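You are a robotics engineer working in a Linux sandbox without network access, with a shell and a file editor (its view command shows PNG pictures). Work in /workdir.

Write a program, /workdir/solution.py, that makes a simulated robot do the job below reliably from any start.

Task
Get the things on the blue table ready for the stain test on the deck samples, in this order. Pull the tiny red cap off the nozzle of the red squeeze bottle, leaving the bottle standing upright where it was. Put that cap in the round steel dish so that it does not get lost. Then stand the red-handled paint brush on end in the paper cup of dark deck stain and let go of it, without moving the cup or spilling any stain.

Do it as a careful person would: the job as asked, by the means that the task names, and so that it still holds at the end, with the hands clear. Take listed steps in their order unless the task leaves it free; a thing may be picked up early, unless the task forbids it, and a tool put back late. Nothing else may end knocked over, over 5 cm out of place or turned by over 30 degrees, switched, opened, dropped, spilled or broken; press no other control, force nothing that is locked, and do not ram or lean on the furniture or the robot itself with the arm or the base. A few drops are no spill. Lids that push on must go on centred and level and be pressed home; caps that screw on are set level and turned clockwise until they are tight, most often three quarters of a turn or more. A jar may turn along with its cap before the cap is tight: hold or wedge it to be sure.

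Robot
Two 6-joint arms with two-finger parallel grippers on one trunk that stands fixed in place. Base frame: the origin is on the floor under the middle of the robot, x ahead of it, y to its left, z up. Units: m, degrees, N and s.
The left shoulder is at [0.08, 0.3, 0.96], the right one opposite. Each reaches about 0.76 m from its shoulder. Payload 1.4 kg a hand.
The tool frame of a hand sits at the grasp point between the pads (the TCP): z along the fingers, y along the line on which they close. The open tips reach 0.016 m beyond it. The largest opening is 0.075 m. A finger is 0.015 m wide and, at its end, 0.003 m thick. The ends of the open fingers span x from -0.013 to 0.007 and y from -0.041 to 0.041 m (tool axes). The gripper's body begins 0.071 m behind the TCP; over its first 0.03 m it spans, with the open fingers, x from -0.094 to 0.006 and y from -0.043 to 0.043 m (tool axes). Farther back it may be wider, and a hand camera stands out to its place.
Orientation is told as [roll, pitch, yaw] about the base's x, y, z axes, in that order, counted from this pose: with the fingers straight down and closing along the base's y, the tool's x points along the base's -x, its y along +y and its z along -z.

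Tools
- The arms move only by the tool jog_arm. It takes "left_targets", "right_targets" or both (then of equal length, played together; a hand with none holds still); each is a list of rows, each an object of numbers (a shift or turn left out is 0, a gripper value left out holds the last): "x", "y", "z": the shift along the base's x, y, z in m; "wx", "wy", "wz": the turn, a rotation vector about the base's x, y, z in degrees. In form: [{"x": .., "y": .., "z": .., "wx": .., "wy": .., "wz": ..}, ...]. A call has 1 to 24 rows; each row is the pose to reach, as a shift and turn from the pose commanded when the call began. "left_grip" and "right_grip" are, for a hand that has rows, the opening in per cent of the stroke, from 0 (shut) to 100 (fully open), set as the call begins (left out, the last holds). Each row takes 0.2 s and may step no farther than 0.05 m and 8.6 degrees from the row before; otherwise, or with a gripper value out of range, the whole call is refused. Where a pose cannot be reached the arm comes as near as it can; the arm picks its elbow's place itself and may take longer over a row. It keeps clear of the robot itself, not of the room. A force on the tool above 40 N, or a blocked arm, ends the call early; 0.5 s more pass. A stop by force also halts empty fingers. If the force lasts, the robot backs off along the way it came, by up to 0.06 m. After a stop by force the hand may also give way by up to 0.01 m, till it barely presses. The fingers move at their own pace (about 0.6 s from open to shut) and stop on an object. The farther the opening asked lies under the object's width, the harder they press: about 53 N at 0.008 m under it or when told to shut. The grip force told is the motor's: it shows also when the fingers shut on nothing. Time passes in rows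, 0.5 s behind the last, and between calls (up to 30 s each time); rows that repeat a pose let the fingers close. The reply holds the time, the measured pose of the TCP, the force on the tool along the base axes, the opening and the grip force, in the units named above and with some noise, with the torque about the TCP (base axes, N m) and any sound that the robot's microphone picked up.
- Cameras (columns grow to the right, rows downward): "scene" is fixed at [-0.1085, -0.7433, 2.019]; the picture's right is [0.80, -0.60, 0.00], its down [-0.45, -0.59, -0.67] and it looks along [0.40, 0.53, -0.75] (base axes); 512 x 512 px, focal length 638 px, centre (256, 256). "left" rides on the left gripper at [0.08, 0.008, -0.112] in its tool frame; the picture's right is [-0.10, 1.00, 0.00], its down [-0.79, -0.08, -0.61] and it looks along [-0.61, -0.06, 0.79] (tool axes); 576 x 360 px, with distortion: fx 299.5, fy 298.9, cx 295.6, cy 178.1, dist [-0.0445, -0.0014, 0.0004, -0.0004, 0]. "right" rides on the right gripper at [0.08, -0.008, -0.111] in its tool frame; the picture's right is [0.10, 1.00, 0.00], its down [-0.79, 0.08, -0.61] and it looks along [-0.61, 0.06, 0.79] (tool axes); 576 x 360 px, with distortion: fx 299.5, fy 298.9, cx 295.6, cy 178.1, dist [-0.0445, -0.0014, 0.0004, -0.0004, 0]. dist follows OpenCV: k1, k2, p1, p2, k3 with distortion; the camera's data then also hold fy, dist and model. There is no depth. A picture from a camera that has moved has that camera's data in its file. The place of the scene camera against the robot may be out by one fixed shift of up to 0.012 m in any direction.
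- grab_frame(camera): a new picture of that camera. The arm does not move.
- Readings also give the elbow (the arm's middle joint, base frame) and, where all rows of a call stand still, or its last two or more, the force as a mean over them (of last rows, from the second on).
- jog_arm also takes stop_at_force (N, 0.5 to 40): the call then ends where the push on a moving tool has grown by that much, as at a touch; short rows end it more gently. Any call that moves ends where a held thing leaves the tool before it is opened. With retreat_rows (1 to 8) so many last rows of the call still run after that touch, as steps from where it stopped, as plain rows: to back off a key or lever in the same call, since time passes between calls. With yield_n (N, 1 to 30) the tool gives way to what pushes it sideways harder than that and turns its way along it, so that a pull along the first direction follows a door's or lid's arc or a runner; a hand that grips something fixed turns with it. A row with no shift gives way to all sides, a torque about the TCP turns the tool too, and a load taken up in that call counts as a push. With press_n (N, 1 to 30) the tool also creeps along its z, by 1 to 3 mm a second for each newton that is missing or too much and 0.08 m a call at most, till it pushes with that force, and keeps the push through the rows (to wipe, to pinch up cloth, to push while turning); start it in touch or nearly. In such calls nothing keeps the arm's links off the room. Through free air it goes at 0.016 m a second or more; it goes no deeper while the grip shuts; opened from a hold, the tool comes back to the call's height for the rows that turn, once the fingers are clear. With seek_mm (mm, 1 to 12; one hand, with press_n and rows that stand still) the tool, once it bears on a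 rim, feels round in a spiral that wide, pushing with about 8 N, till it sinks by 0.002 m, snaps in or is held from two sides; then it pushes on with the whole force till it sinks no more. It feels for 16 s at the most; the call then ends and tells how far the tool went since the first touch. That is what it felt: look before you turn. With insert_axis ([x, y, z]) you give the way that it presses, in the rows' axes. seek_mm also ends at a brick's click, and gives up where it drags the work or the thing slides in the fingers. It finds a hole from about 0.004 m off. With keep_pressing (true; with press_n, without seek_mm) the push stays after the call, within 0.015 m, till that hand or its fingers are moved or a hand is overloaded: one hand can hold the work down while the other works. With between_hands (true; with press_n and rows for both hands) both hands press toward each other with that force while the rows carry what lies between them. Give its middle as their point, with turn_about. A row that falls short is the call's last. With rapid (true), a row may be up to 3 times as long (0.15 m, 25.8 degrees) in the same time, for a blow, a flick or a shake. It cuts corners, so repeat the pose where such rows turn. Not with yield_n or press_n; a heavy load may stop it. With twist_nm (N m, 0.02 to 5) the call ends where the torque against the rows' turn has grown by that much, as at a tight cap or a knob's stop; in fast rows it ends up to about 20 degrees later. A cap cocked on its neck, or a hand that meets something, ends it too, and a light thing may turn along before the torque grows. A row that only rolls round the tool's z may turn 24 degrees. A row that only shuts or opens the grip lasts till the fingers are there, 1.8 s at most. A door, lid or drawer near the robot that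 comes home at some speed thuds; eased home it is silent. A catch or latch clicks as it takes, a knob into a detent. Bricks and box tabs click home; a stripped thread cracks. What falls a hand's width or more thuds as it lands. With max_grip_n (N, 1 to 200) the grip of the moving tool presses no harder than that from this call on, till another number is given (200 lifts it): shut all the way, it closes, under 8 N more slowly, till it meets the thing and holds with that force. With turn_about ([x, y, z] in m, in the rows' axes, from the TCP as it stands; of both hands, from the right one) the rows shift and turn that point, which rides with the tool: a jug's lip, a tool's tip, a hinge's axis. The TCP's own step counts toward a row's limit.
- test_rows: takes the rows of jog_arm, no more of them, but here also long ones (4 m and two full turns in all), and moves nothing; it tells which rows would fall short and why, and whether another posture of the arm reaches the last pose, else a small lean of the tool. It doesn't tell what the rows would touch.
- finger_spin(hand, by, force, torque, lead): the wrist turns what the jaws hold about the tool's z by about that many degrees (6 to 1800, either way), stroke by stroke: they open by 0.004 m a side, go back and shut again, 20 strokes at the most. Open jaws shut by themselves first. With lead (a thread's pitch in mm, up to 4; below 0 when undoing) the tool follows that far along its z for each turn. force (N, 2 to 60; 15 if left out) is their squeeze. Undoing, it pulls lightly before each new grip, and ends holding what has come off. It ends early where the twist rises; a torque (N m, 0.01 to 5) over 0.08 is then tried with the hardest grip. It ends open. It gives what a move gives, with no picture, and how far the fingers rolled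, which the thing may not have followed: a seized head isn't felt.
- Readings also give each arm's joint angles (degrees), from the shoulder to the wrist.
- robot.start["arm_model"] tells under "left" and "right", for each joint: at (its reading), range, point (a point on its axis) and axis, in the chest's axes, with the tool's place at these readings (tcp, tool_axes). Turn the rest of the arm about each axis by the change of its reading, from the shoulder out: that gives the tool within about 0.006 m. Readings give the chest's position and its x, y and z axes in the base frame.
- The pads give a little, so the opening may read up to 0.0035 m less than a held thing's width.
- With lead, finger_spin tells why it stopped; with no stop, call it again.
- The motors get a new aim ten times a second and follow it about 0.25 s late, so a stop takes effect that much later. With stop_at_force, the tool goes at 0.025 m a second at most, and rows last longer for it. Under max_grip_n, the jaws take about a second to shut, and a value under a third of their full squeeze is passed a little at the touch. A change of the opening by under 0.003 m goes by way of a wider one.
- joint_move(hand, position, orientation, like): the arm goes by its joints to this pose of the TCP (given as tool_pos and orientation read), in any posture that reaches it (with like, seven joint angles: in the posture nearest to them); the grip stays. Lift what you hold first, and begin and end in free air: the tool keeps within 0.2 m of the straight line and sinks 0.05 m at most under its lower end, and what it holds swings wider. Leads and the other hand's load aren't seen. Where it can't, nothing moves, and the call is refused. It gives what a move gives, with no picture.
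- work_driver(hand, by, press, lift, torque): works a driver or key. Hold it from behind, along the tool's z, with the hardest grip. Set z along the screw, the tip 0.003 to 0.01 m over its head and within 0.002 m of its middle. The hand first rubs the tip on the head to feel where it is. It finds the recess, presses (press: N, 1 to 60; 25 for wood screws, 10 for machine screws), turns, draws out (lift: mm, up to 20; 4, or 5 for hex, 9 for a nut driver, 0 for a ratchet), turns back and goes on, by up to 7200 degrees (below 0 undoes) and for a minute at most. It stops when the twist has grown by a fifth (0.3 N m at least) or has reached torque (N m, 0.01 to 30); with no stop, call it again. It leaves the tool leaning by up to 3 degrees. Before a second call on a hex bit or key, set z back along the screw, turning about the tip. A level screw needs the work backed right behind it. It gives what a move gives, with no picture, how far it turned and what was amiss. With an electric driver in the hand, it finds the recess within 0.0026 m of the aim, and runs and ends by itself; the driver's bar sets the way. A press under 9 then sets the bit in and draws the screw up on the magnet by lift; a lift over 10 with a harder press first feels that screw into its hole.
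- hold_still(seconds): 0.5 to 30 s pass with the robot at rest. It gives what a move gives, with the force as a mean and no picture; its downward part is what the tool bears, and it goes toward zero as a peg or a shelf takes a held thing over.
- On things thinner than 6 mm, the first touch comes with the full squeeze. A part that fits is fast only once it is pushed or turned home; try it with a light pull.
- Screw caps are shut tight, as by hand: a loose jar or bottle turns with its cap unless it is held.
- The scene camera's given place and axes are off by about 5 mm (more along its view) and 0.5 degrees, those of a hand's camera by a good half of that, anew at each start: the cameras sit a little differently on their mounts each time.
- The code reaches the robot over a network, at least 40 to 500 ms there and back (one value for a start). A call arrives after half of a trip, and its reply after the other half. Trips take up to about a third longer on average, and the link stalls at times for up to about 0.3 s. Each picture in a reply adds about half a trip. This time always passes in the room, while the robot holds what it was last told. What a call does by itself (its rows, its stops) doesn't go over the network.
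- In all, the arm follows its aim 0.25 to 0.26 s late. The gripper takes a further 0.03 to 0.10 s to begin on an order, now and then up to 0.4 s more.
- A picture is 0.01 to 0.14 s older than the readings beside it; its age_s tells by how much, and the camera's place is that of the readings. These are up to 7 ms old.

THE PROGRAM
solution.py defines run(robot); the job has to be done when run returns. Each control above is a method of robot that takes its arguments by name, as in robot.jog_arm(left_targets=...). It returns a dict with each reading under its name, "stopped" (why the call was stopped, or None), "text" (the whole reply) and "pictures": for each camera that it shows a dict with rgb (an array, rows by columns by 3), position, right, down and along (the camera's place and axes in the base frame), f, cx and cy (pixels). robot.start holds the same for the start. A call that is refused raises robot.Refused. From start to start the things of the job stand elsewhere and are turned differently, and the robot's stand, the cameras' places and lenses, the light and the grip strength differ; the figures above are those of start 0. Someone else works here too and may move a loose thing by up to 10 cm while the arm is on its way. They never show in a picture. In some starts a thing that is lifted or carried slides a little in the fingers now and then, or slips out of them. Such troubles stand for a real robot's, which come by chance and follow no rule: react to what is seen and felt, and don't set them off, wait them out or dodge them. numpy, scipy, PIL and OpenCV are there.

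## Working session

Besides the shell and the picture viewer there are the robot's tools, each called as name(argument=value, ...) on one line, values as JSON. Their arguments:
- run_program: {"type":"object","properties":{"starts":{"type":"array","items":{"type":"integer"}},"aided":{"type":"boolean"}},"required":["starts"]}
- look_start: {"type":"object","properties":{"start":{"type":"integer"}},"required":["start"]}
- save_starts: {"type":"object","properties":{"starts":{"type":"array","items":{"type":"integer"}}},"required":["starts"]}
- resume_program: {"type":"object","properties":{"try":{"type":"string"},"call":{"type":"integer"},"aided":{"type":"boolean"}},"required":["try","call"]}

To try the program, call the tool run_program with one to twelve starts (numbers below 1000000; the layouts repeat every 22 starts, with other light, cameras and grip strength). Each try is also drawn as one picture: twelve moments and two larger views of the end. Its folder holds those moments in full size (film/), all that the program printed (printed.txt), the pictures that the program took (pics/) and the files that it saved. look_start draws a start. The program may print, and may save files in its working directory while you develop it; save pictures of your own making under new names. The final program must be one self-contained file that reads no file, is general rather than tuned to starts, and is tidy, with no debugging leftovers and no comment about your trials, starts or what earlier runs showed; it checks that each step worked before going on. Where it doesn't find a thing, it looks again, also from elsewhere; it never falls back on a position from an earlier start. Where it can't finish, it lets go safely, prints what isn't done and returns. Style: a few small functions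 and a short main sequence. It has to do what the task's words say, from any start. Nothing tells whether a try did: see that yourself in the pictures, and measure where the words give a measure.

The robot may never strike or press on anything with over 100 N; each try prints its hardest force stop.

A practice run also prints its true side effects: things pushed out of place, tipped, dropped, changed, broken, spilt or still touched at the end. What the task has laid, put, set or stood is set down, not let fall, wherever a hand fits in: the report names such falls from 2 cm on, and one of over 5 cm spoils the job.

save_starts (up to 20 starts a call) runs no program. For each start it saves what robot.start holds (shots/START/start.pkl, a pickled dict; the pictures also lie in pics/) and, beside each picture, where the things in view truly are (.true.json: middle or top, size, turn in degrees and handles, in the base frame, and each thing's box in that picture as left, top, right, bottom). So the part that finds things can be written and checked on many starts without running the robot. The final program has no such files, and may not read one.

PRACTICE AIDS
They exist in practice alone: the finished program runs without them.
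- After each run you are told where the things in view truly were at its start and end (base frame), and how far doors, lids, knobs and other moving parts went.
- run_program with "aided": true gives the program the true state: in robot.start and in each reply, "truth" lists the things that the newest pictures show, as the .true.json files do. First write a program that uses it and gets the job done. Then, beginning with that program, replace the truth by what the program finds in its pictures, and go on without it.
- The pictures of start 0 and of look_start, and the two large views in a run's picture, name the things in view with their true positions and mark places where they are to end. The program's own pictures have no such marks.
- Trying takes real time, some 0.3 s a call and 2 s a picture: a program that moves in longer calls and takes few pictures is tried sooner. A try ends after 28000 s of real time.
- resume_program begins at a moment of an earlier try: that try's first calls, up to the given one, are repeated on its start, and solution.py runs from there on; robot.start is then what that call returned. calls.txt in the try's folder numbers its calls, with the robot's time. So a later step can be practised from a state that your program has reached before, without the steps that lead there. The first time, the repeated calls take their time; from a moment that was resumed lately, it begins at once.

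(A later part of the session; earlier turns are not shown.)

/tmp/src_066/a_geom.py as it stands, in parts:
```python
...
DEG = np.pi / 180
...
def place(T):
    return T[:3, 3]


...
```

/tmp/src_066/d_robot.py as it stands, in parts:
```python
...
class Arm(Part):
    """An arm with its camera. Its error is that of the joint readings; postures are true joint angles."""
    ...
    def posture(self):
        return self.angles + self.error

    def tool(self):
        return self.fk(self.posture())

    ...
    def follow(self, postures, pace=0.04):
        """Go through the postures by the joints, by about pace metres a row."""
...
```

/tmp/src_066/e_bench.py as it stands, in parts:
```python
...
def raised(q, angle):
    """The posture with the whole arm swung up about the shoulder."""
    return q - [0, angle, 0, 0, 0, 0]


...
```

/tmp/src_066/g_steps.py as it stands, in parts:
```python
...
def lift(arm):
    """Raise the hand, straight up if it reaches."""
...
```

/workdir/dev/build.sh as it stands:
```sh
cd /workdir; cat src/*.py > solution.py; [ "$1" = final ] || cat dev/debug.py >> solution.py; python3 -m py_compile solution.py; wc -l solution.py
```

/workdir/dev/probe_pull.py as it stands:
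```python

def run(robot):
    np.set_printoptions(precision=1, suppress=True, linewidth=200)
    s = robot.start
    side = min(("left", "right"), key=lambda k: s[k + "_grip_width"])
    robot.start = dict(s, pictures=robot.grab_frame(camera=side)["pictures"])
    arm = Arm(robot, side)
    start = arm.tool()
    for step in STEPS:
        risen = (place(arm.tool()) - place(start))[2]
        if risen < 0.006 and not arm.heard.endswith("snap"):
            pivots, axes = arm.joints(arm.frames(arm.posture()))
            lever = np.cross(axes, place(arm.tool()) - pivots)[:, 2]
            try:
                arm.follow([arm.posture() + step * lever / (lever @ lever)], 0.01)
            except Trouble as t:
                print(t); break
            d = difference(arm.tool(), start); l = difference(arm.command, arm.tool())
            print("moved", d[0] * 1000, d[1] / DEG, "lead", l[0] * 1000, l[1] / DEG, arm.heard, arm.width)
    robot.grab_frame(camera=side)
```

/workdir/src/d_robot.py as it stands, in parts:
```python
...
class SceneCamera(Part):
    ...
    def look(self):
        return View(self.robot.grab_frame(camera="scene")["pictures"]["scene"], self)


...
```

run_program(starts=[157,158,159,160,161,162,164,165,166,167,168,169])

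```text
start 157: the program ran to its end; ended at 152 s after 108 calls; force stops 0; side effects: none; picture: runs/066_start157/film.png
truly, at the start (base frame, m): red squeeze bottle middle [0.665, 0.147, 1.006], turned -76.0 degrees; nozzle cap middle [0.665, 0.147, 1.119], turned -76.0 degrees; steel parts dish middle [0.512, 0.15, 0.921], turned -69.0 degrees; paint brush middle [0.403, -0.072, 0.908], turned -114.0 degrees; stain cup top [0.552, -0.142, 0.905], turned 77.0 degrees
truly, at the end (base frame, m): red squeeze bottle middle [0.665, 0.147, 1.006], turned -76.0 degrees; nozzle cap middle [0.529, 0.144, 0.918], turned -108.0 degrees; steel parts dish middle [0.512, 0.15, 0.921], turned -69.0 degrees; paint brush middle [0.579, -0.132, 1.01], turned -160.0 degrees; stain cup top [0.552, -0.142, 0.905], turned 77.0 degrees
truly, parts that move: drill clutch ring turns from 0 (shut) to 330 (open) degrees: 210 at the start, 210 to 210 on the way, 210 at the end; drill chuck turns from 0 (shut) to 360 (open) degrees: 0 at the start, 0 to 0 on the way, 0 at the end; drill direction switch slides from 0 (shut) to 6 (open) mm: 0 at the start, 0 to 0 on the way, 0 at the end; drill trigger slides from 0 (shut) to 8 (open) mm: -0 at the start, -0 to -0 on the way, -0 at the end
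All done.

start 158: the program ran to its end; ended at 305 s after 201 calls; force stops 0; side effects: none; picture: runs/066_start158/film.png
truly, at the start (base frame, m): red squeeze bottle middle [0.723, 0.073, 1.006], turned 103.0 degrees; nozzle cap middle [0.723, 0.073, 1.119], turned 103.0 degrees; steel parts dish middle [0.381, 0.248, 0.921], turned -48.0 degrees; paint brush middle [0.4, -0.124, 0.908], turned -97.0 degrees; stain cup top [0.669, -0.198, 0.905], turned -17.0 degrees
truly, at the end (base frame, m): red squeeze bottle middle [0.723, 0.073, 1.006], turned 103.0 degrees; steel parts dish middle [0.381, 0.248, 0.921], turned -48.0 degrees; paint brush middle [0.698, -0.193, 1.01], turned -171.0 degrees; stain cup top [0.669, -0.198, 0.905], turned -17.0 degrees
truly, parts that move: drill direction switch slides from 0 (shut) to 6 (open) mm: 0 at the start, 0 to 0 on the way, 0 at the end; drill clutch ring turns from 0 (shut) to 330 (open) degrees: 210 at the start, 210 to 210 on the way, 210 at the end; drill chuck turns from 0 (shut) to 360 (open) degrees: 0 at the start, 0 to 0 on the way, 0 at the end; drill trigger slides from 0 (shut) to 8 (open) mm: -0 at the start, -0 to -0 on the way, -0 at the end; stain remover spray trigger turns from 0 (shut) to 20 (open) degrees: -0 at the start, -0 to -0 on the way, -0 at the end
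Could not yet pull the cap off the bottle: the cap did not come off.
Could not yet stand the brush in the cup: the brush has been moved.
Could not yet stand the brush in the cup: the brush slipped out of the fingers.
All done.

start 159: the program ran to its end; ended at 157 s after 117 calls; force stops 0; side effects: none; picture: runs/066_start159/film.png
truly, at the start (base frame, m): red squeeze bottle middle [0.604, -0.018, 1.006], turned -77.0 degrees; steel parts dish middle [0.44, 0.014, 0.921], turned -155.0 degrees; paint brush middle [0.495, -0.246, 0.908], turned -138.0 degrees; stain cup top [0.526, -0.417, 0.905], turned -127.0 degrees; cup of deck stain middle [0.526, -0.417, 0.956], turned -127.0 degrees
truly, at the end (base frame, m): red squeeze bottle middle [0.604, -0.018, 1.006], turned -77.0 degrees; steel parts dish middle [0.44, 0.014, 0.921], turned -155.0 degrees; paint brush middle [0.555, -0.423, 1.009], turned 167.0 degrees; stain cup top [0.525, -0.416, 0.905], turned -127.0 degrees; cup of deck stain middle [0.525, -0.416, 0.956], turned -127.0 degrees
truly, parts that move: drill clutch ring turns from 0 (shut) to 330 (open) degrees: 210 at the start, 210 to 210 on the way, 210 at the end; drill direction switch slides from 0 (shut) to 6 (open) mm: 0 at the start, 0 to 0 on the way, 0 at the end; drill chuck turns from 0 (shut) to 360 (open) degrees: 0 at the start, 0 to 0 on the way, 0 at the end; drill trigger slides from 0 (shut) to 8 (open) mm: -0 at the start, -0 to -0 on the way, -0 at the end
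All done.

start 160: the program ran to its end; ended at 163 s after 118 calls; force stops 0; side effects: none; picture: runs/066_start160/film.png
truly, at the start (base frame, m): red squeeze bottle middle [0.747, -0.036, 1.006], turned -109.0 degrees; nozzle cap middle [0.747, -0.036, 1.119], turned -109.0 degrees; steel parts dish middle [0.471, 0.036, 0.921], turned -150.0 degrees; paint brush middle [0.431, -0.15, 0.908], turned -159.0 degrees; stain cup top [0.564, -0.356, 0.905], turned -120.0 degrees; cup of deck stain middle [0.564, -0.356, 0.956], turned -120.0 degrees
truly, at the end (base frame, m): red squeeze bottle middle [0.747, -0.036, 1.006], turned -109.0 degrees; steel parts dish middle [0.471, 0.036, 0.921], turned -150.0 degrees; paint brush middle [0.594, -0.359, 1.009], turned 175.0 degrees; stain cup top [0.564, -0.356, 0.905], turned -120.0 degrees
truly, parts that move: drill direction switch slides from 0 (shut) to 6 (open) mm: 0 at the start, 0 to 0 on the way, 0 at the end; drill trigger slides from 0 (shut) to 8 (open) mm: -0 at the start, -0 to -0 on the way, -0 at the end; drill clutch ring turns from 0 (shut) to 330 (open) degrees: 210 at the start, 210 to 210 on the way, 210 at the end; drill chuck turns from 0 (shut) to 360 (open) degrees: 0 at the start, 0 to 0 on the way, 0 at the end
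All done.

start 161: the program ran to its end; ended at 164 s after 118 calls; force stops 0; side effects: none; picture: runs/066_start161/film.png
truly, at the start (base frame, m): red squeeze bottle middle [0.698, 0.028, 1.006], turned 141.0 degrees; nozzle cap middle [0.698, 0.028, 1.119], turned 141.0 degrees; steel parts dish middle [0.392, 0.229, 0.921], turned 80.0 degrees; paint brush middle [0.468, -0.124, 0.908], turned -33.0 degrees; cup of deck stain middle [0.565, -0.3, 0.956], turned 87.0 degrees
truly, at the end (base frame, m): red squeeze bottle middle [0.698, 0.028, 1.006], turned 141.0 degrees; steel parts dish middle [0.392, 0.229, 0.921], turned 80.0 degrees; paint brush middle [0.597, -0.304, 1.009], turned 177.0 degrees; stain cup top [0.567, -0.302, 0.905], turned 90.0 degrees
truly, parts that move: drill direction switch slides from 0 (shut) to 6 (open) mm: 0 at the start, 0 to 0 on the way, 0 at the end; drill clutch ring turns from 0 (shut) to 330 (open) degrees: 210 at the start, 210 to 210 on the way, 210 at the end; drill trigger slides from 0 (shut) to 8 (open) mm: -0 at the start, -0 to -0 on the way, -0 at the end; drill chuck turns from 0 (shut) to 360 (open) degrees: 0 at the start, 0 to 0 on the way, 0 at the end; stain remover spray trigger turns from 0 (shut) to 20 (open) degrees: -0 at the start, -0 to -0 on the way, -0 at the end
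All done.

start 162: the program ran to its end; ended at 247 s after 179 calls; force stops 0; side effects: none; picture: runs/066_start162/film.png
truly, at the start (base frame, m): red squeeze bottle middle [0.679, 0.071, 1.006], turned -134.0 degrees; steel parts dish middle [0.433, 0.167, 0.921], turned -10.0 degrees; paint brush middle [0.494, -0.077, 0.908], turned -151.0 degrees; cup of deck stain middle [0.56, -0.338, 0.956], turned 126.0 degrees
truly, at the end (base frame, m): red squeeze bottle middle [0.679, 0.071, 1.006], turned -134.0 degrees; steel parts dish middle [0.433, 0.167, 0.921], turned -10.0 degrees; paint brush middle [0.589, -0.341, 1.01], turned 174.0 degrees; stain cup top [0.56, -0.338, 0.905], turned 126.0 degrees
truly, parts that move: drill chuck turns from 0 (shut) to 360 (open) degrees: 0 at the start, 0 to 0 on the way, 0 at the end; drill clutch ring turns from 0 (shut) to 330 (open) degrees: 210 at the start, 210 to 210 on the way, 210 at the end; drill direction switch slides from 0 (shut) to 6 (open) mm: 0 at the start, 0 to 0 on the way, 0 at the end; drill trigger slides from 0 (shut) to 8 (open) mm: -0 at the start, -0 to -0 on the way, -0 at the end
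Could not yet stand the brush in the cup: the brush has been moved.
Could not yet stand the brush in the cup: the brush slipped out of the fingers.
All done.

start 164: the program ran to its end; ended at 184 s after 110 calls; force stops 0; side effects: none; picture: runs/066_start164/film.png
truly, at the start (base frame, m): red squeeze bottle middle [0.704, 0.296, 1.006], turned -103.0 degrees; nozzle cap middle [0.704, 0.296, 1.119], turned -103.0 degrees; steel parts dish middle [0.525, 0.231, 0.921], turned 172.0 degrees; paint brush middle [0.377, -0.138, 0.908], turned 105.0 degrees; cup of deck stain middle [0.578, -0.197, 0.956], turned -7.0 degrees
truly, at the end (base frame, m): red squeeze bottle middle [0.704, 0.296, 1.006], turned -103.0 degrees; nozzle cap middle [0.521, 0.227, 0.918], turned -78.0 degrees; steel parts dish middle [0.525, 0.231, 0.921], turned 172.0 degrees; paint brush middle [0.606, -0.19, 1.01], turned -166.0 degrees; stain cup top [0.578, -0.197, 0.905], turned -7.0 degrees
truly, parts that move: drill chuck turns from 0 (shut) to 360 (open) degrees: 0 at the start, 0 to 0 on the way, 0 at the end; drill direction switch slides from 0 (shut) to 6 (open) mm: 0 at the start, 0 to 0 on the way, 0 at the end; drill clutch ring turns from 0 (shut) to 330 (open) degrees: 210 at the start, 210 to 210 on the way, 210 at the end; drill trigger slides from 0 (shut) to 8 (open) mm: -0 at the start, -0 to -0 on the way, -0 at the end
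All done.

start 165: the program ran to its end; ended at 233 s after 158 calls; force stops 0; side effects: none; picture: runs/066_start165/film.png
truly, at the start (base frame, m): red squeeze bottle middle [0.801, 0.212, 1.006], turned -88.0 degrees; nozzle cap middle [0.801, 0.212, 1.119], turned -88.0 degrees; steel parts dish middle [0.42, 0.071, 0.921], turned -146.0 degrees; paint brush middle [0.508, -0.166, 0.908], turned -144.0 degrees; stain cup top [0.697, -0.241, 0.905], turned -149.0 degrees; cup of deck stain middle [0.697, -0.241, 0.956], turned -149.0 degrees
truly, at the end (base frame, m): red squeeze bottle middle [0.801, 0.212, 1.006], turned -88.0 degrees; nozzle cap middle [0.417, 0.081, 0.918], turned -114.0 degrees; steel parts dish middle [0.42, 0.071, 0.921], turned -146.0 degrees; paint brush middle [0.726, -0.237, 1.01], turned -171.0 degrees; stain cup top [0.698, -0.241, 0.905], turned -149.0 degrees
truly, parts that move: drill chuck turns from 0 (shut) to 360 (open) degrees: 0 at the start, 0 to 0 on the way, 0 at the end; drill clutch ring turns from 0 (shut) to 330 (open) degrees: 210 at the start, 210 to 210 on the way, 210 at the end; drill direction switch slides from 0 (shut) to 6 (open) mm: 0 at the start, 0 to 0 on the way, 0 at the end; stain remover spray trigger turns from 0 (shut) to 20 (open) degrees: -0 at the start, -0 to -0 on the way, -0 at the end
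All done.

start 166: the program ran to its end; ended at 219 s after 164 calls; force stops 0; side effects: none; picture: runs/066_start166/film.png
truly, at the start (base frame, m): red squeeze bottle middle [0.654, 0.133, 1.006], turned -92.0 degrees; steel parts dish middle [0.455, 0.199, 0.921], turned -87.0 degrees; paint brush middle [0.43, -0.055, 0.908], turned 110.0 degrees; cup of deck stain middle [0.686, -0.322, 0.956], turned -122.0 degrees
truly, at the end (base frame, m): red squeeze bottle middle [0.654, 0.133, 1.006], turned -92.0 degrees; steel parts dish middle [0.455, 0.199, 0.921], turned -87.0 degrees; paint brush middle [0.716, -0.325, 1.009], turned 175.0 degrees; stain cup top [0.686, -0.322, 0.905], turned -122.0 degrees
truly, parts that move: drill chuck turns from 0 (shut) to 360 (open) degrees: 0 at the start, 0 to 0 on the way, 0 at the end; drill clutch ring turns from 0 (shut) to 330 (open) degrees: 210 at the start, 210 to 210 on the way, 210 at the end; drill direction switch slides from 0 (shut) to 6 (open) mm: 0 at the start, 0 to 0 on the way, 0 at the end; drill trigger slides from 0 (shut) to 8 (open) mm: -0 at the start, -0 to -0 on the way, -0 at the end; stain remover spray trigger turns from 0 (shut) to 20 (open) degrees: -0 at the start, -0 to -0 on the way, -0 at the end
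Could not yet pull the cap off the bottle: the cap did not come off.
Could not yet stand the brush in the cup: the brush has been moved.
All done.

start 167: the program ran to its end; ended at 209 s after 106 calls; force stops 0; side effects: none; picture: runs/066_start167/film.png
truly, at the start (base frame, m): red squeeze bottle middle [0.649, 0.181, 1.006], turned 60.0 degrees; nozzle cap middle [0.649, 0.181, 1.119], turned 60.0 degrees; steel parts dish middle [0.469, 0.203, 0.921], turned 161.0 degrees; paint brush middle [0.351, -0.191, 0.908], turned -85.0 degrees; stain cup top [0.505, -0.269, 0.905], turned 36.0 degrees; cup of deck stain middle [0.505, -0.269, 0.956], turned 36.0 degrees
truly, at the end (base frame, m): red squeeze bottle middle [0.649, 0.181, 1.006], turned 60.0 degrees; nozzle cap middle [0.496, 0.199, 0.918], turned 86.0 degrees; steel parts dish middle [0.469, 0.203, 0.921], turned 161.0 degrees; paint brush middle [0.535, -0.269, 1.009], turned 179.0 degrees; stain cup top [0.505, -0.269, 0.905], turned 36.0 degrees; cup of deck stain middle [0.505, -0.269, 0.956], turned 36.0 degrees
truly, parts that move: drill chuck turns from 0 (shut) to 360 (open) degrees: 0 at the start, 0 to 0 on the way, 0 at the end; drill clutch ring turns from 0 (shut) to 330 (open) degrees: 210 at the start, 210 to 210 on the way, 210 at the end; drill direction switch slides from 0 (shut) to 6 (open) mm: 0 at the start, 0 to 0 on the way, 0 at the end; drill trigger slides from 0 (shut) to 8 (open) mm: -0 at the start, -0 to -0 on the way, -0 at the end
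All done.

start 168: the program ran to its end; ended at 372 s after 263 calls; force stops 0; side effects: none; picture: runs/066_start168/film.png
truly, at the start (base frame, m): red squeeze bottle middle [0.652, -0.12, 1.006], turned 26.0 degrees; nozzle cap middle [0.652, -0.12, 1.119], turned 26.0 degrees; steel parts dish middle [0.417, 0.129, 0.921], turned -141.0 degrees; paint brush middle [0.512, -0.285, 0.908], turned 24.0 degrees; stain cup top [0.582, -0.429, 0.905], turned -145.0 degrees; cup of deck stain middle [0.582, -0.429, 0.956], turned -145.0 degrees
truly, at the end (base frame, m): red squeeze bottle middle [0.652, -0.12, 1.006], turned 26.0 degrees; steel parts dish middle [0.417, 0.129, 0.921], turned -141.0 degrees; paint brush middle [0.61, -0.435, 1.01], turned 168.0 degrees; stain cup top [0.582, -0.429, 0.905], turned -145.0 degrees
truly, parts that move: drill direction switch slides from 0 (shut) to 6 (open) mm: 0 at the start, 0 to 0 on the way, 0 at the end; drill clutch ring turns from 0 (shut) to 330 (open) degrees: 210 at the start, 210 to 210 on the way, 210 at the end; drill trigger slides from 0 (shut) to 8 (open) mm: -0 at the start, -0 to -0 on the way, -0 at the end; drill chuck turns from 0 (shut) to 360 (open) degrees: 0 at the start, 0 to 0 on the way, 0 at the end; stain remover spray trigger turns from 0 (shut) to 20 (open) degrees: -0 at the start, -0 to -0 on the way, -0 at the end
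Could not yet stand the brush in the cup: the brush slipped out of the fingers.
Could not yet stand the brush in the cup: the brush has been moved.
Could not yet stand the brush in the cup: the brush slipped out of the fingers.
Could not yet stand the brush in the cup: the brush slipped out of the fingers.
All done.

start 169: the program ran to its end; ended at 226 s after 153 calls; force stops 0; side effects: none; picture: runs/066_start169/film.png
truly, at the start (base frame, m): red squeeze bottle middle [0.673, 0.089, 1.006], turned 10.0 degrees; nozzle cap middle [0.673, 0.089, 1.119], turned 10.0 degrees; steel parts dish middle [0.388, 0.155, 0.921], turned -145.0 degrees; paint brush middle [0.393, -0.118, 0.908], turned 70.0 degrees
truly, at the end (base frame, m): red squeeze bottle middle [0.673, 0.089, 1.006], turned 10.0 degrees; steel parts dish middle [0.388, 0.155, 0.921], turned -145.0 degrees; paint brush middle [0.66, -0.222, 1.009], turned -173.0 degrees; stain cup top [0.63, -0.225, 0.905], turned 18.0 degrees
truly, parts that move: drill chuck turns from 0 (shut) to 360 (open) degrees: 0 at the start, 0 to 0 on the way, 0 at the end; drill clutch ring turns from 0 (shut) to 330 (open) degrees: 210 at the start, 210 to 210 on the way, 210 at the end; drill direction switch slides from 0 (shut) to 6 (open) mm: 0 at the start, 0 to 0 on the way, 0 at the end; drill trigger slides from 0 (shut) to 8 (open) mm: -0 at the start, -0 to -0 on the way, -0 at the end
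Could not yet stand the brush in the cup: the brush has been moved.
All done.
```

```bash
cd /workdir && python3 dev/check.py 'runs/066_*' "$(cat dev/dishes.json)"
```

```text
(no output)
```

View /workdir/dev/s.png

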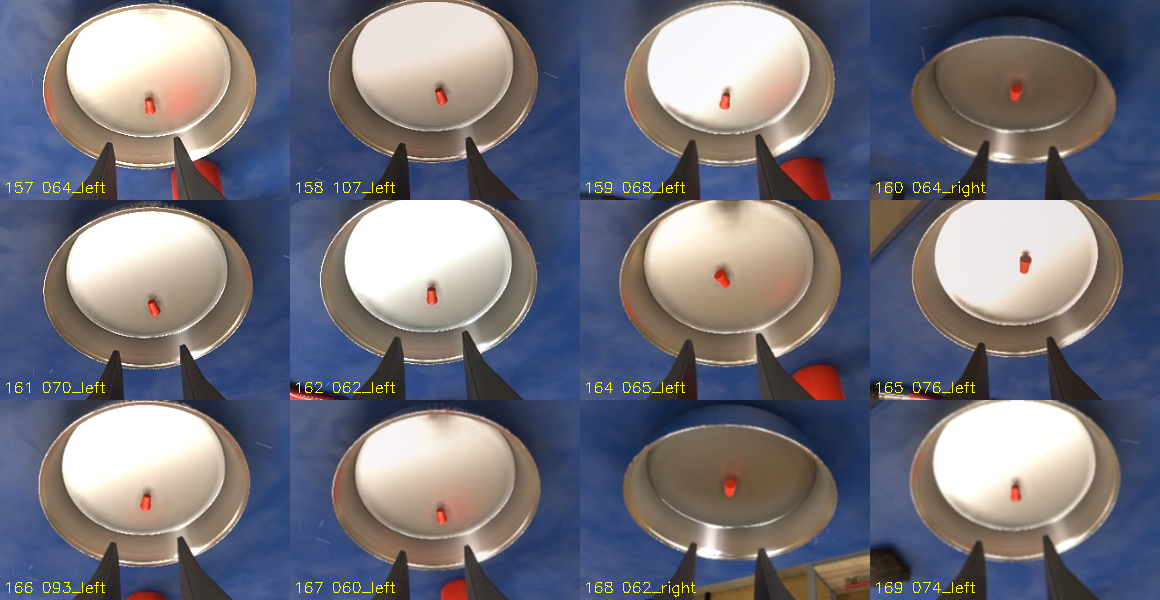

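View /workdir/dev/s.jpg

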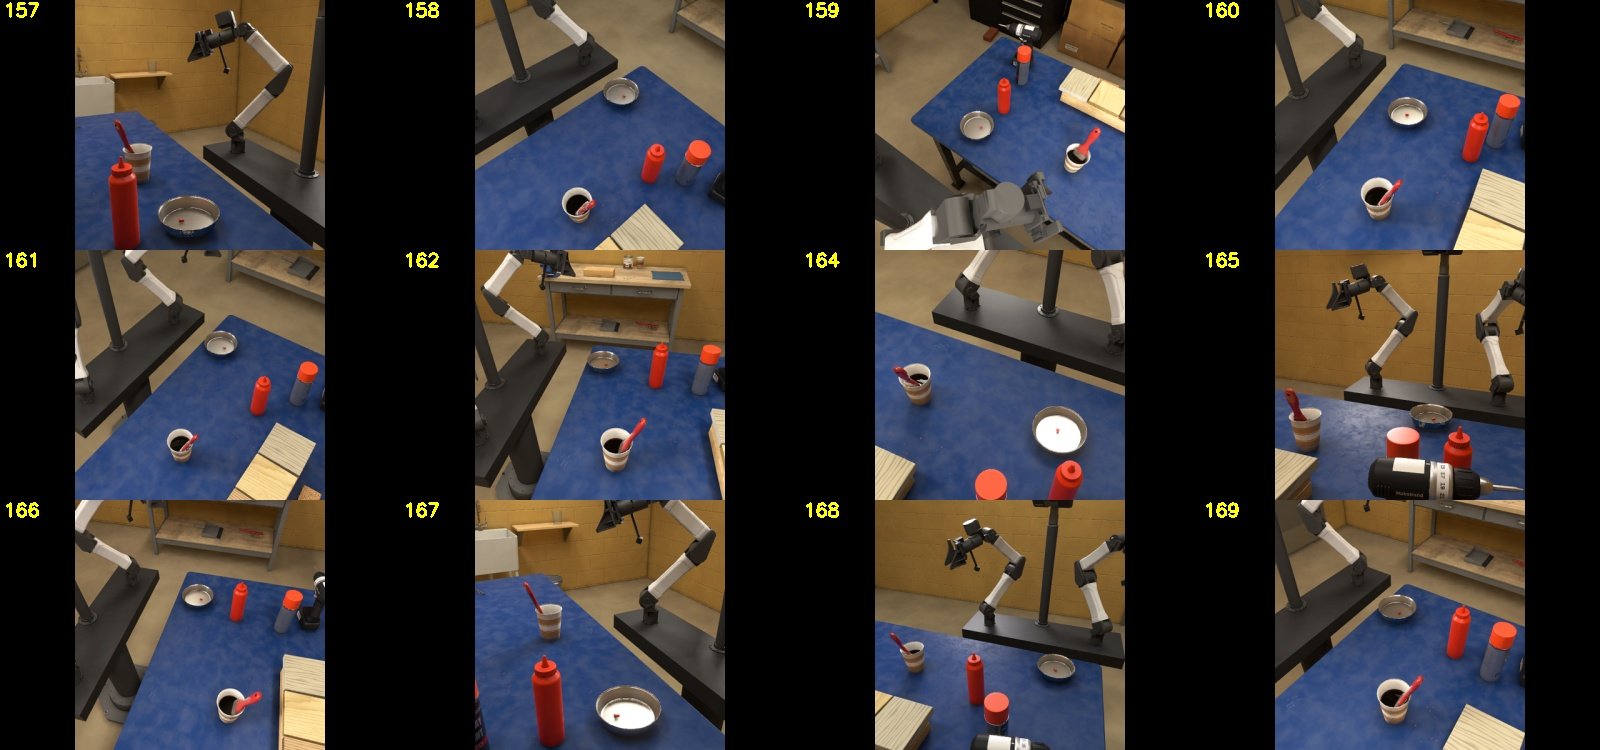

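View /workdir/runs/066_start168/film.png

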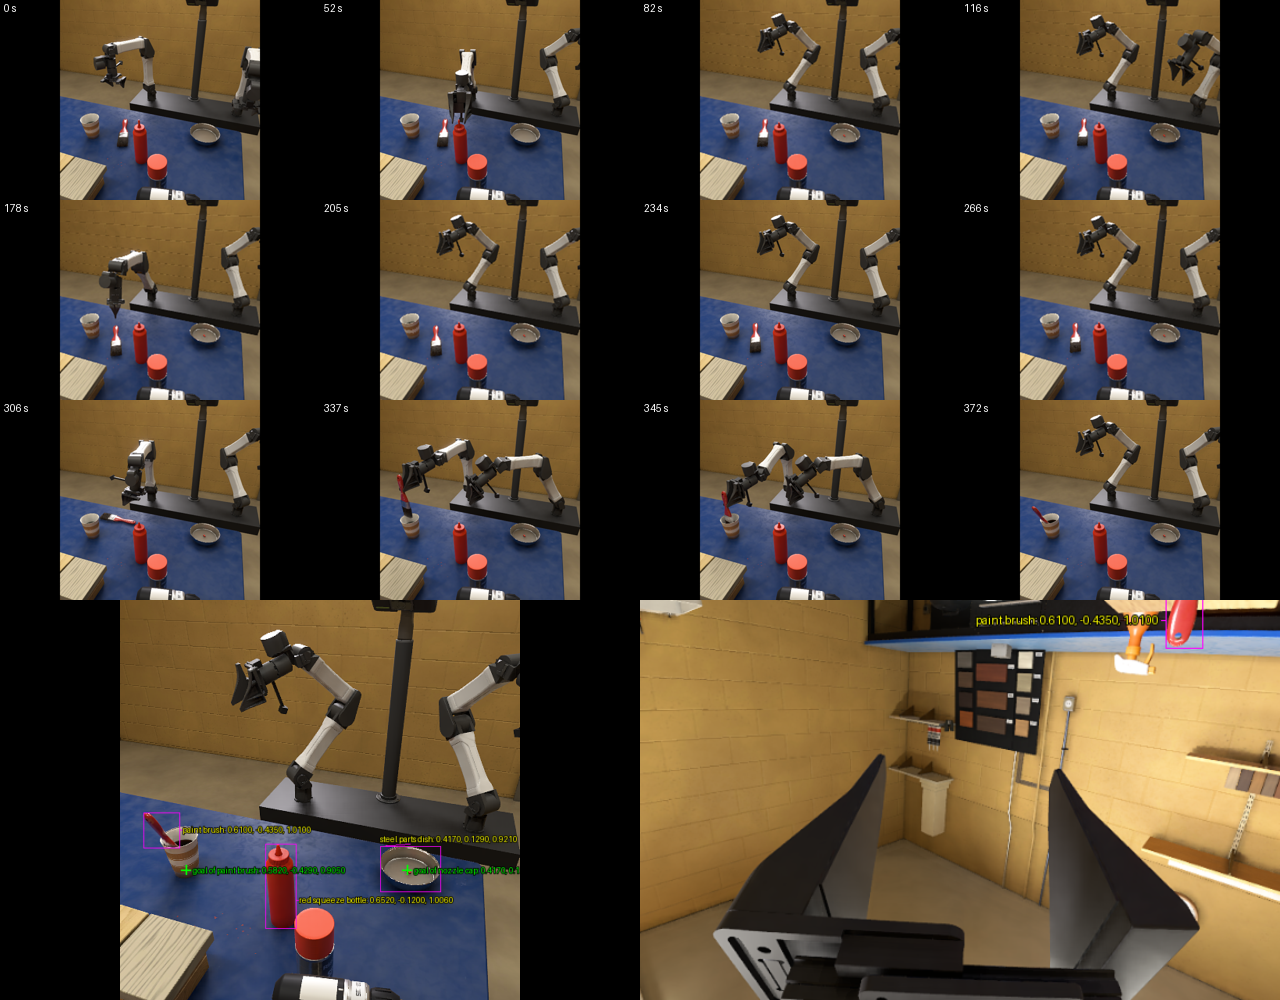

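```bash
cd /workdir && cat > dev/picks.py <<'E'
# last hand picture before each brush pick
import sys,glob,json,cv2,numpy as np
t=[]
for d in sys.argv[1:]:
    for side in ('left','right'):
        fs=sorted(glob.glob(d+f'/pics/*_{side}.png')); P=[json.load(open(f[:-3]+'json')) for f in fs]
        for i,(f,p) in enumerate(zip(fs,P)):
            z=p['position'][2]; a=p['along']
            if a[2]<-.35 and z<1.09 and (i+1==len(fs) or P[i+1]['position'][2]>z+.01) and P[i-1]['position'][2]>z:
                im=cv2.imread(f)[20:240,140:450].copy(); cv2.putText(im,d[-3:]+' '+f.split('/')[-1][:-4]+' z %.3f'%z,(3,210),0,.55,(0,255,255),2); t.append(im)
n=5; t+=[t[0]*0]*(-len(t)%n)
cv2.imwrite('dev/s.png',np.vstack([np.hstack(t[i:i+n]) for i in range(0,len(t),n)]))
E
python3 dev/picks.py runs/066_start168 runs/066_start158 runs/066_start162 runs/055_start155; sed -n 66,200p runs/066_start168/calls.txt | sed 's/jog_arm/J/;s/grab_frame/g/;s/ s / /' | tr '\n' ';'
```

```text
66 97.7 J;67 97.8 g;68 97.9 g;69 99.0 J;70 99.8 J;71 101.4 J;72 103.3 J;73 104.9 J;74 108.3 J;75 108.3 g;76 108.5 g;77 108.6 g;78 108.8 g;79 112.0 J;80 112.0 g;81 113.8 J;82 113.9 g;83 116.1 J;84 116.2 g;85 119.8 J;86 123.0 J;87 123.0 g;88 124.8 J;89 124.9 g;90 127.1 J;91 127.2 g;92 130.8 J;93 143.8 J;94 147.2 J;95 147.3 g;96 147.4 g;97 149.3 J;98 149.3 g;99 149.4 g;100 153.6 J;101 153.7 g;102 153.8 g;103 160.8 J;104 164.1 J;105 164.2 g;106 164.3 g;107 166.3 J;108 166.4 g;109 166.5 g;110 167.6 J;111 167.6 g;112 167.7 g;113 169.0 J;114 169.8 J;115 170.6 J;116 171.3 J;117 172.1 J;118 172.8 J;119 173.6 J;120 175.2 J;121 177.6 J;122 179.2 J;123 182.9 J;124 183.0 g;125 183.2 g;126 183.3 g;127 183.4 g;128 186.7 J;129 186.7 g;130 188.5 J;131 188.6 g;132 190.8 J;133 190.8 g;134 194.4 J;135 197.6 J;136 197.7 g;137 199.5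 J;138 199.6 g;139 201.8 J;140 201.8 g;141 205.4 J;142 215.8 J;143 219.2 J;144 219.2 g;145 219.3 g;146 221.3 J;147 221.3 g;148 221.4 g;149 222.8 J;150 222.8 g;151 222.9 g;152 224.1 J;153 224.8 J;154 226.4 J;155 228.7 J;156 230.4 J;157 234.0 J;158 234.1 g;159 234.2 g;160 234.4 g;161 234.5 g;162 237.7 J;163 237.8 g;164 239.6 J;165 239.7 g;166 241.9 J;167 241.9 g;168 245.6 J;169 248.7 J;170 248.8 g;171 250.7 J;172 250.8 g;173 253.0 J;174 253.0 g;175 256.7 J;176 266.4 J;177 269.6 J;178 269.6 g;179 269.7 g;180 271.6 J;181 272.4 J;182 272.4 g;183 272.5 g;184 273.7 J;185 273.9 g;186 274.0 g;187 275.1 J;188 276.8 J;189 279.9 J;190 285.3 J;191 287.9 J;192 290.2 J;193 291.4 J;194 292.2 J;195 293.7 J;196 295.5 J;197 299.1 J;198 299.1 g;199 300.9 J;200 305.8 J;
```

View /workdir/dev/s.png

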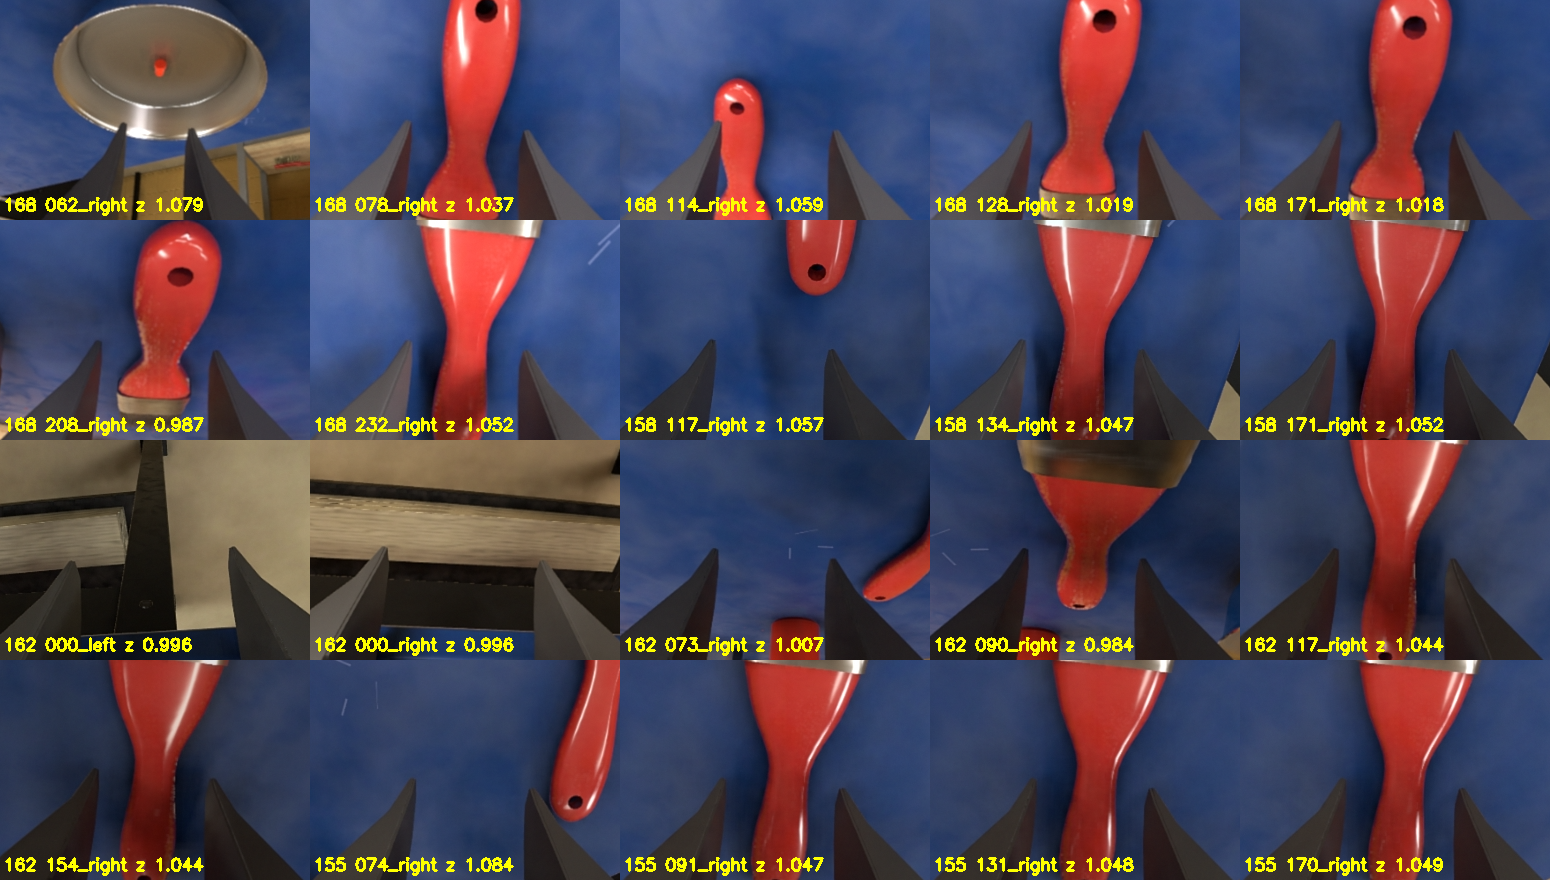

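```bash
cd /workdir && cat > solution.py <<'E'
def run(robot):
    s = robot.start
    print("start", s["right_tool_pos"], s["right_grip_width"], s["right_grip_force"])
    robot.grab_frame(camera="right")
    for i in range(7):
        r = robot.jog_arm(right_targets=[{"z": 0.01}, {"z": 0.02}])
        print(r["clock"], r["right_tool_pos"], r["right_grip_width"], r["right_grip_force"], r["stopped"], r.get("heard"))
        robot.grab_frame(camera="right")
E
```

```text
(no output)
```

resume_program(try="066_start168", call=154)

```text
start 168: the program ran to its end; ended at 233 s after 15 calls; force stops 0; side effects: stain brush is still touched; picture: runs/067_start168/film.png
truly, at the start (base frame, m): red squeeze bottle middle [0.652, -0.12, 1.006], turned 26.0 degrees; nozzle cap middle [0.652, -0.12, 1.119], turned 26.0 degrees; steel parts dish middle [0.417, 0.129, 0.921], turned -141.0 degrees; paint brush middle [0.512, -0.285, 0.908], turned 24.0 degrees; stain cup top [0.582, -0.429, 0.905], turned -145.0 degrees; cup of deck stain middle [0.582, -0.429, 0.956], turned -145.0 degrees
truly, at the end (base frame, m): red squeeze bottle middle [0.652, -0.12, 1.006], turned 26.0 degrees; steel parts dish middle [0.417, 0.129, 0.921], turned -141.0 degrees; paint brush middle [0.574, -0.293, 0.963], turned 31.0 degrees; stain cup top [0.582, -0.429, 0.905], turned -145.0 degrees; cup of deck stain middle [0.582, -0.429, 0.956], turned -145.0 degrees; plastic deck sample middle [0.877, -0.262, 0.988], turned -89.0 degrees; treated pine sample middle [0.877, -0.408, 0.988], turned -90.0 degrees; pine plank middle [0.882, -0.417, 0.957], turned -90.0 degrees; pine plank middle [0.881, -0.418, 0.919], turned -90.0 degrees; spray paint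 can middle [0.808, 0.012, 0.991], turned -165.0 degrees; red can cap middle [0.808, 0.012, 1.082], turned -165.0 degrees
truly, parts that move: drill clutch ring turns from 0 (shut) to 330 (open) degrees: 210 at the start, 210 to 210 on the way, 210 at the end; drill chuck turns from 0 (shut) to 360 (open) degrees: 0 at the start, 0 to 0 on the way, 0 at the end
start [0.5398, -0.3171, 0.919] 0.0234 57.8
227.5 [0.5346, -0.3159, 0.9346] 0.0234 57.8 None None
228.5 [0.5366, -0.3159, 0.9559] 0.0234 58.2 None None
229.6 [0.5363, -0.3161, 0.9748] 0.0234 57.6 None None
230.4 [0.5363, -0.3161, 0.975] 0.0234 57.5 None None
231.3 [0.5341, -0.3156, 0.9691] 0.0234 58.3 None None
232.1 [0.5348, -0.3156, 0.9745] 0.0234 58.3 None None
233.0 [0.5334, -0.3158, 0.9747] 0.0234 57.8 None None
```

resume_program(try="066_start168", call=188)

```text
start 168: the program ran to its end; ended at 284 s after 15 calls; force stops 0; side effects: stain brush is still touched; picture: runs/068_start168/film.png
truly, at the start (base frame, m): red squeeze bottle middle [0.652, -0.12, 1.006], turned 26.0 degrees; nozzle cap middle [0.652, -0.12, 1.119], turned 26.0 degrees; steel parts dish middle [0.417, 0.129, 0.921], turned -141.0 degrees; paint brush middle [0.512, -0.285, 0.908], turned 24.0 degrees; stain cup top [0.582, -0.429, 0.905], turned -145.0 degrees; cup of deck stain middle [0.582, -0.429, 0.956], turned -145.0 degrees
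truly, at the end (base frame, m): red squeeze bottle middle [0.652, -0.12, 1.006], turned 26.0 degrees; steel parts dish middle [0.417, 0.129, 0.921], turned -141.0 degrees; paint brush middle [0.569, -0.291, 1.042], turned 36.0 degrees; stain cup top [0.582, -0.429, 0.905], turned -145.0 degrees; cup of deck stain middle [0.582, -0.429, 0.956], turned -145.0 degrees; plastic deck sample middle [0.877, -0.262, 0.988], turned -89.0 degrees; treated pine sample middle [0.877, -0.408, 0.988], turned -90.0 degrees; pine plank middle [0.882, -0.417, 0.957], turned -90.0 degrees; pine plank middle [0.881, -0.418, 0.919], turned -90.0 degrees; composite deck sample middle [0.877, -0.554, 0.988], turned -91.0 degrees
start [0.5164, -0.3314, 0.9174] 0.0287 57.8
277.3 [0.5114, -0.3304, 0.9264] 0.0287 57.8 None None
278.3 [0.5115, -0.3309, 0.945] 0.0287 58.2 None None
279.4 [0.5123, -0.3313, 0.9672] 0.0287 58.4 None None
280.4 [0.512, -0.3317, 0.9894] 0.0287 57.5 None None
281.5 [0.5121, -0.3316, 1.0115] 0.0287 57.8 None None
282.6 [0.5116, -0.3321, 1.0317] 0.0287 58.1 None None
283.6 [0.5122, -0.3318, 1.052] 0.0287 58.4 None None
```

```bash
cd /workdir && sh dev/build.sh final && cat >> solution.py <<'E'

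def run(robot):
    np.set_printoptions(precision=4, suppress=True)
    robot.start = dict(robot.start, pictures=robot.grab_frame(camera="right")["pictures"])
    arm = Arm(robot, "right"); q = arm.posture()
    for a in range(2, 25, 2):
        try: arm.follow([raised(q, a * DEG)], 0.015)
        except Trouble as t: print(t)
        print(a, place(arm.tool()), arm.width, arm.heard)
        robot.grab_frame(camera="right")
E
```

```text
1236 solution.py
```

resume_program(try="066_start168", call=154)

```text
start 168: the program ran to its end; ended at 239 s after 25 calls; force stops 0; side effects: stain brush is still touched; picture: runs/069_start168/film.png
truly, at the start (base frame, m): red squeeze bottle middle [0.652, -0.12, 1.006], turned 26.0 degrees; nozzle cap middle [0.652, -0.12, 1.119], turned 26.0 degrees; steel parts dish middle [0.417, 0.129, 0.921], turned -141.0 degrees; paint brush middle [0.512, -0.285, 0.908], turned 24.0 degrees; stain cup top [0.582, -0.429, 0.905], turned -145.0 degrees; cup of deck stain middle [0.582, -0.429, 0.956], turned -145.0 degrees
truly, at the end (base frame, m): red squeeze bottle middle [0.652, -0.12, 1.006], turned 26.0 degrees; steel parts dish middle [0.417, 0.129, 0.921], turned -141.0 degrees; paint brush middle [0.556, -0.293, 1.116], turned 34.0 degrees; stain cup top [0.582, -0.429, 0.905], turned -145.0 degrees; cup of deck stain middle [0.582, -0.429, 0.956], turned -145.0 degrees; plastic deck sample middle [0.877, -0.262, 0.988], turned -89.0 degrees; treated pine sample middle [0.877, -0.408, 0.988], turned -90.0 degrees; pine plank middle [0.882, -0.417, 0.957], turned -90.0 degrees; pine plank middle [0.881, -0.418, 0.919], turned -90.0 degrees; red can cap middle [0.808, 0.012, 1.082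], turned -165.0 degrees; composite deck sample middle [0.877, -0.554, 0.988], turned -91.0 degrees
2 [ 0.5374 -0.3163  0.9202] 0.0234 
4 [ 0.5405 -0.3169  0.9518] 0.0234 
6 [ 0.5418 -0.3177  0.9657] 0.0234 
8 [ 0.5419 -0.3177  0.9821] 0.0234 
10 [ 0.5403 -0.3164  1.0021] 0.0234 
12 [ 0.5393 -0.3168  1.0158] 0.0234 
14 [ 0.5367 -0.3165  1.0301] 0.0234 
16 [ 0.533  -0.3173  1.0494] 0.0234 
18 [ 0.5298 -0.3163  1.0621] 0.0234 
20 [ 0.527  -0.3167  1.0767] 0.0234 
22 [ 0.5228 -0.3165  1.095 ] 0.0234 
24 [ 0.5162 -0.3171  1.1105] 0.0234
```

```bash
cd /workdir && sh dev/build.sh final && cat >> solution.py <<'E'

def run(robot):
    np.set_printoptions(precision=4, suppress=True)
    robot.start = dict(robot.start, pictures=robot.grab_frame(camera="right")["pictures"])
    arm = Arm(robot, "right"); q = arm.posture()
    for k in range(3):
        try: lift(arm)
        except Trouble as t: print(t)
        print(place(arm.tool()), arm.width, arm.heard)
        robot.grab_frame(camera="right")
        if arm.width < 0.01: break
        arm.follow([raised(q, 2 * DEG)], 0.015)
E
```

```text
1236 solution.py
```

resume_program(try="066_start168", call=154)

```text
start 168: the program ran to its end; ended at 239 s after 10 calls; force stops 0; side effects: stain brush is still touched; picture: runs/070_start168/film.png
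truly, at the start (base frame, m): red squeeze bottle middle [0.652, -0.12, 1.006], turned 26.0 degrees; nozzle cap middle [0.652, -0.12, 1.119], turned 26.0 degrees; steel parts dish middle [0.417, 0.129, 0.921], turned -141.0 degrees; paint brush middle [0.512, -0.285, 0.908], turned 24.0 degrees; stain cup top [0.582, -0.429, 0.905], turned -145.0 degrees; cup of deck stain middle [0.582, -0.429, 0.956], turned -145.0 degrees
truly, at the end (base frame, m): red squeeze bottle middle [0.652, -0.12, 1.006], turned 26.0 degrees; steel parts dish middle [0.417, 0.129, 0.921], turned -141.0 degrees; paint brush middle [0.58, -0.294, 0.938], turned 32.0 degrees; stain cup top [0.582, -0.429, 0.905], turned -145.0 degrees; cup of deck stain middle [0.582, -0.429, 0.956], turned -145.0 degrees; plastic deck sample middle [0.877, -0.262, 0.988], turned -89.0 degrees; treated pine sample middle [0.877, -0.408, 0.988], turned -90.0 degrees; pine plank middle [0.882, -0.417, 0.957], turned -90.0 degrees; pine plank middle [0.881, -0.418, 0.919], turned -90.0 degrees; spray paint can middle [0.808, 0.012, 0.991], turned -165.0 degrees; red can cap middle [0.808, 0.012, 1.082], turned -165.0 degrees
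[ 0.5339 -0.3162  1.0178] 0.0234 
[ 0.5304 -0.317   1.0438] 0.0234 
[ 0.5297 -0.3176  1.0493] 0.0234
```

```bash
cd /workdir && for s in 158 166; do sed -n 28,56p runs/066_start$s/calls.txt | sed 's/jog_arm/J/;s/grab_frame/g/;s/ s / /' | tr '\n' ';'; echo; done; python3 - <<'E'
import cv2,numpy as np,glob,json
t=[]
for s in (158,166):
  f=sorted(glob.glob(f'runs/066_start{s}/pics/*_left.png'))[8:13]
  for k in f:
    im=cv2.resize(cv2.imread(k)[70:200,235:365],None,fx=2.3,fy=2.3,interpolation=cv2.INTER_CUBIC); p=json.load(open(k[:-3]+'json')); cv2.putText(im,f'{s} '+k[-12:-9]+' z %.4f'%p['position'][2],(3,290),0,.6,(0,255,255),2); t.append(im)
cv2.imwrite('dev/s.png',np.vstack([np.hstack(t[i:i+5]) for i in range(0,10,5)]))
E
```

```text
28 55.9 J;29 56.9 J;30 57.8 J;31 58.1 g;32 58.5 g;33 60.1 J;34 61.1 J;35 61.4 g;36 61.8 g;37 63.0 J;38 64.0 J;39 68.8 J;40 69.0 g;41 70.7 J;42 71.7 J;43 72.0 g;44 74.1 J;45 74.4 g;46 77.2 J;47 80.4 J;48 85.6 J;49 85.8 g;50 89.4 J;51 94.2 J;52 94.5 g;53 94.9 g;54 97.1 J;55 98.0 J;56 98.3 g;
28 49.7 g;29 51.6 J;30 51.7 g;31 51.9 g;32 53.2 J;33 53.3 g;34 53.5 g;35 54.5 J;36 55.3 J;37 59.9 J;38 60.0 g;39 61.3 J;40 61.4 g;41 63.3 J;42 63.4 g;43 65.1 J;44 68.1 J;45 72.7 J;46 72.8 g;47 75.8 J;48 79.4 J;49 79.5 g;50 79.7 g;51 81.6 J;52 82.4 J;53 82.5 g;54 82.7 g;55 84.6 J;56 84.7 g;
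```

View /workdir/dev/s.png

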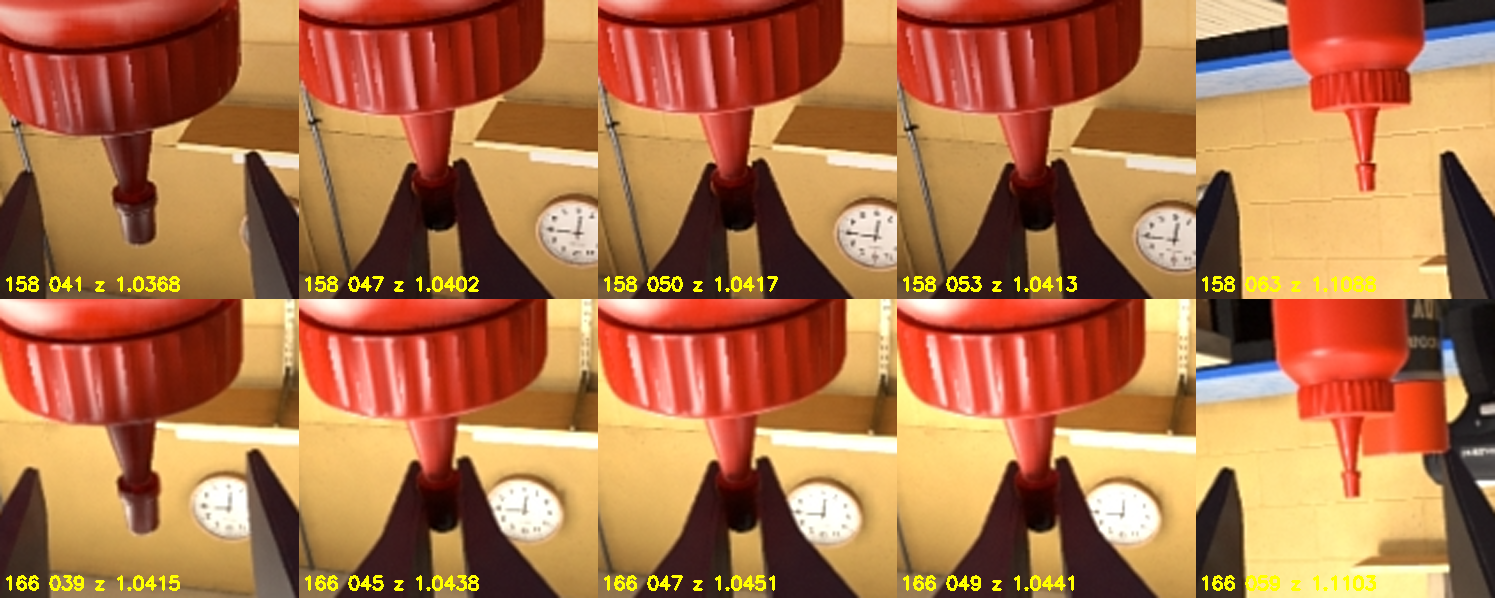

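```bash
cd /workdir && sh dev/build.sh final; (echo; echo "STEPS=[0.02]+[0.004]*6"; sed 's/ and not arm.heard.endswith("snap")//' dev/probe_pull.py) >> solution.py
```

```text
1236 solution.py
```

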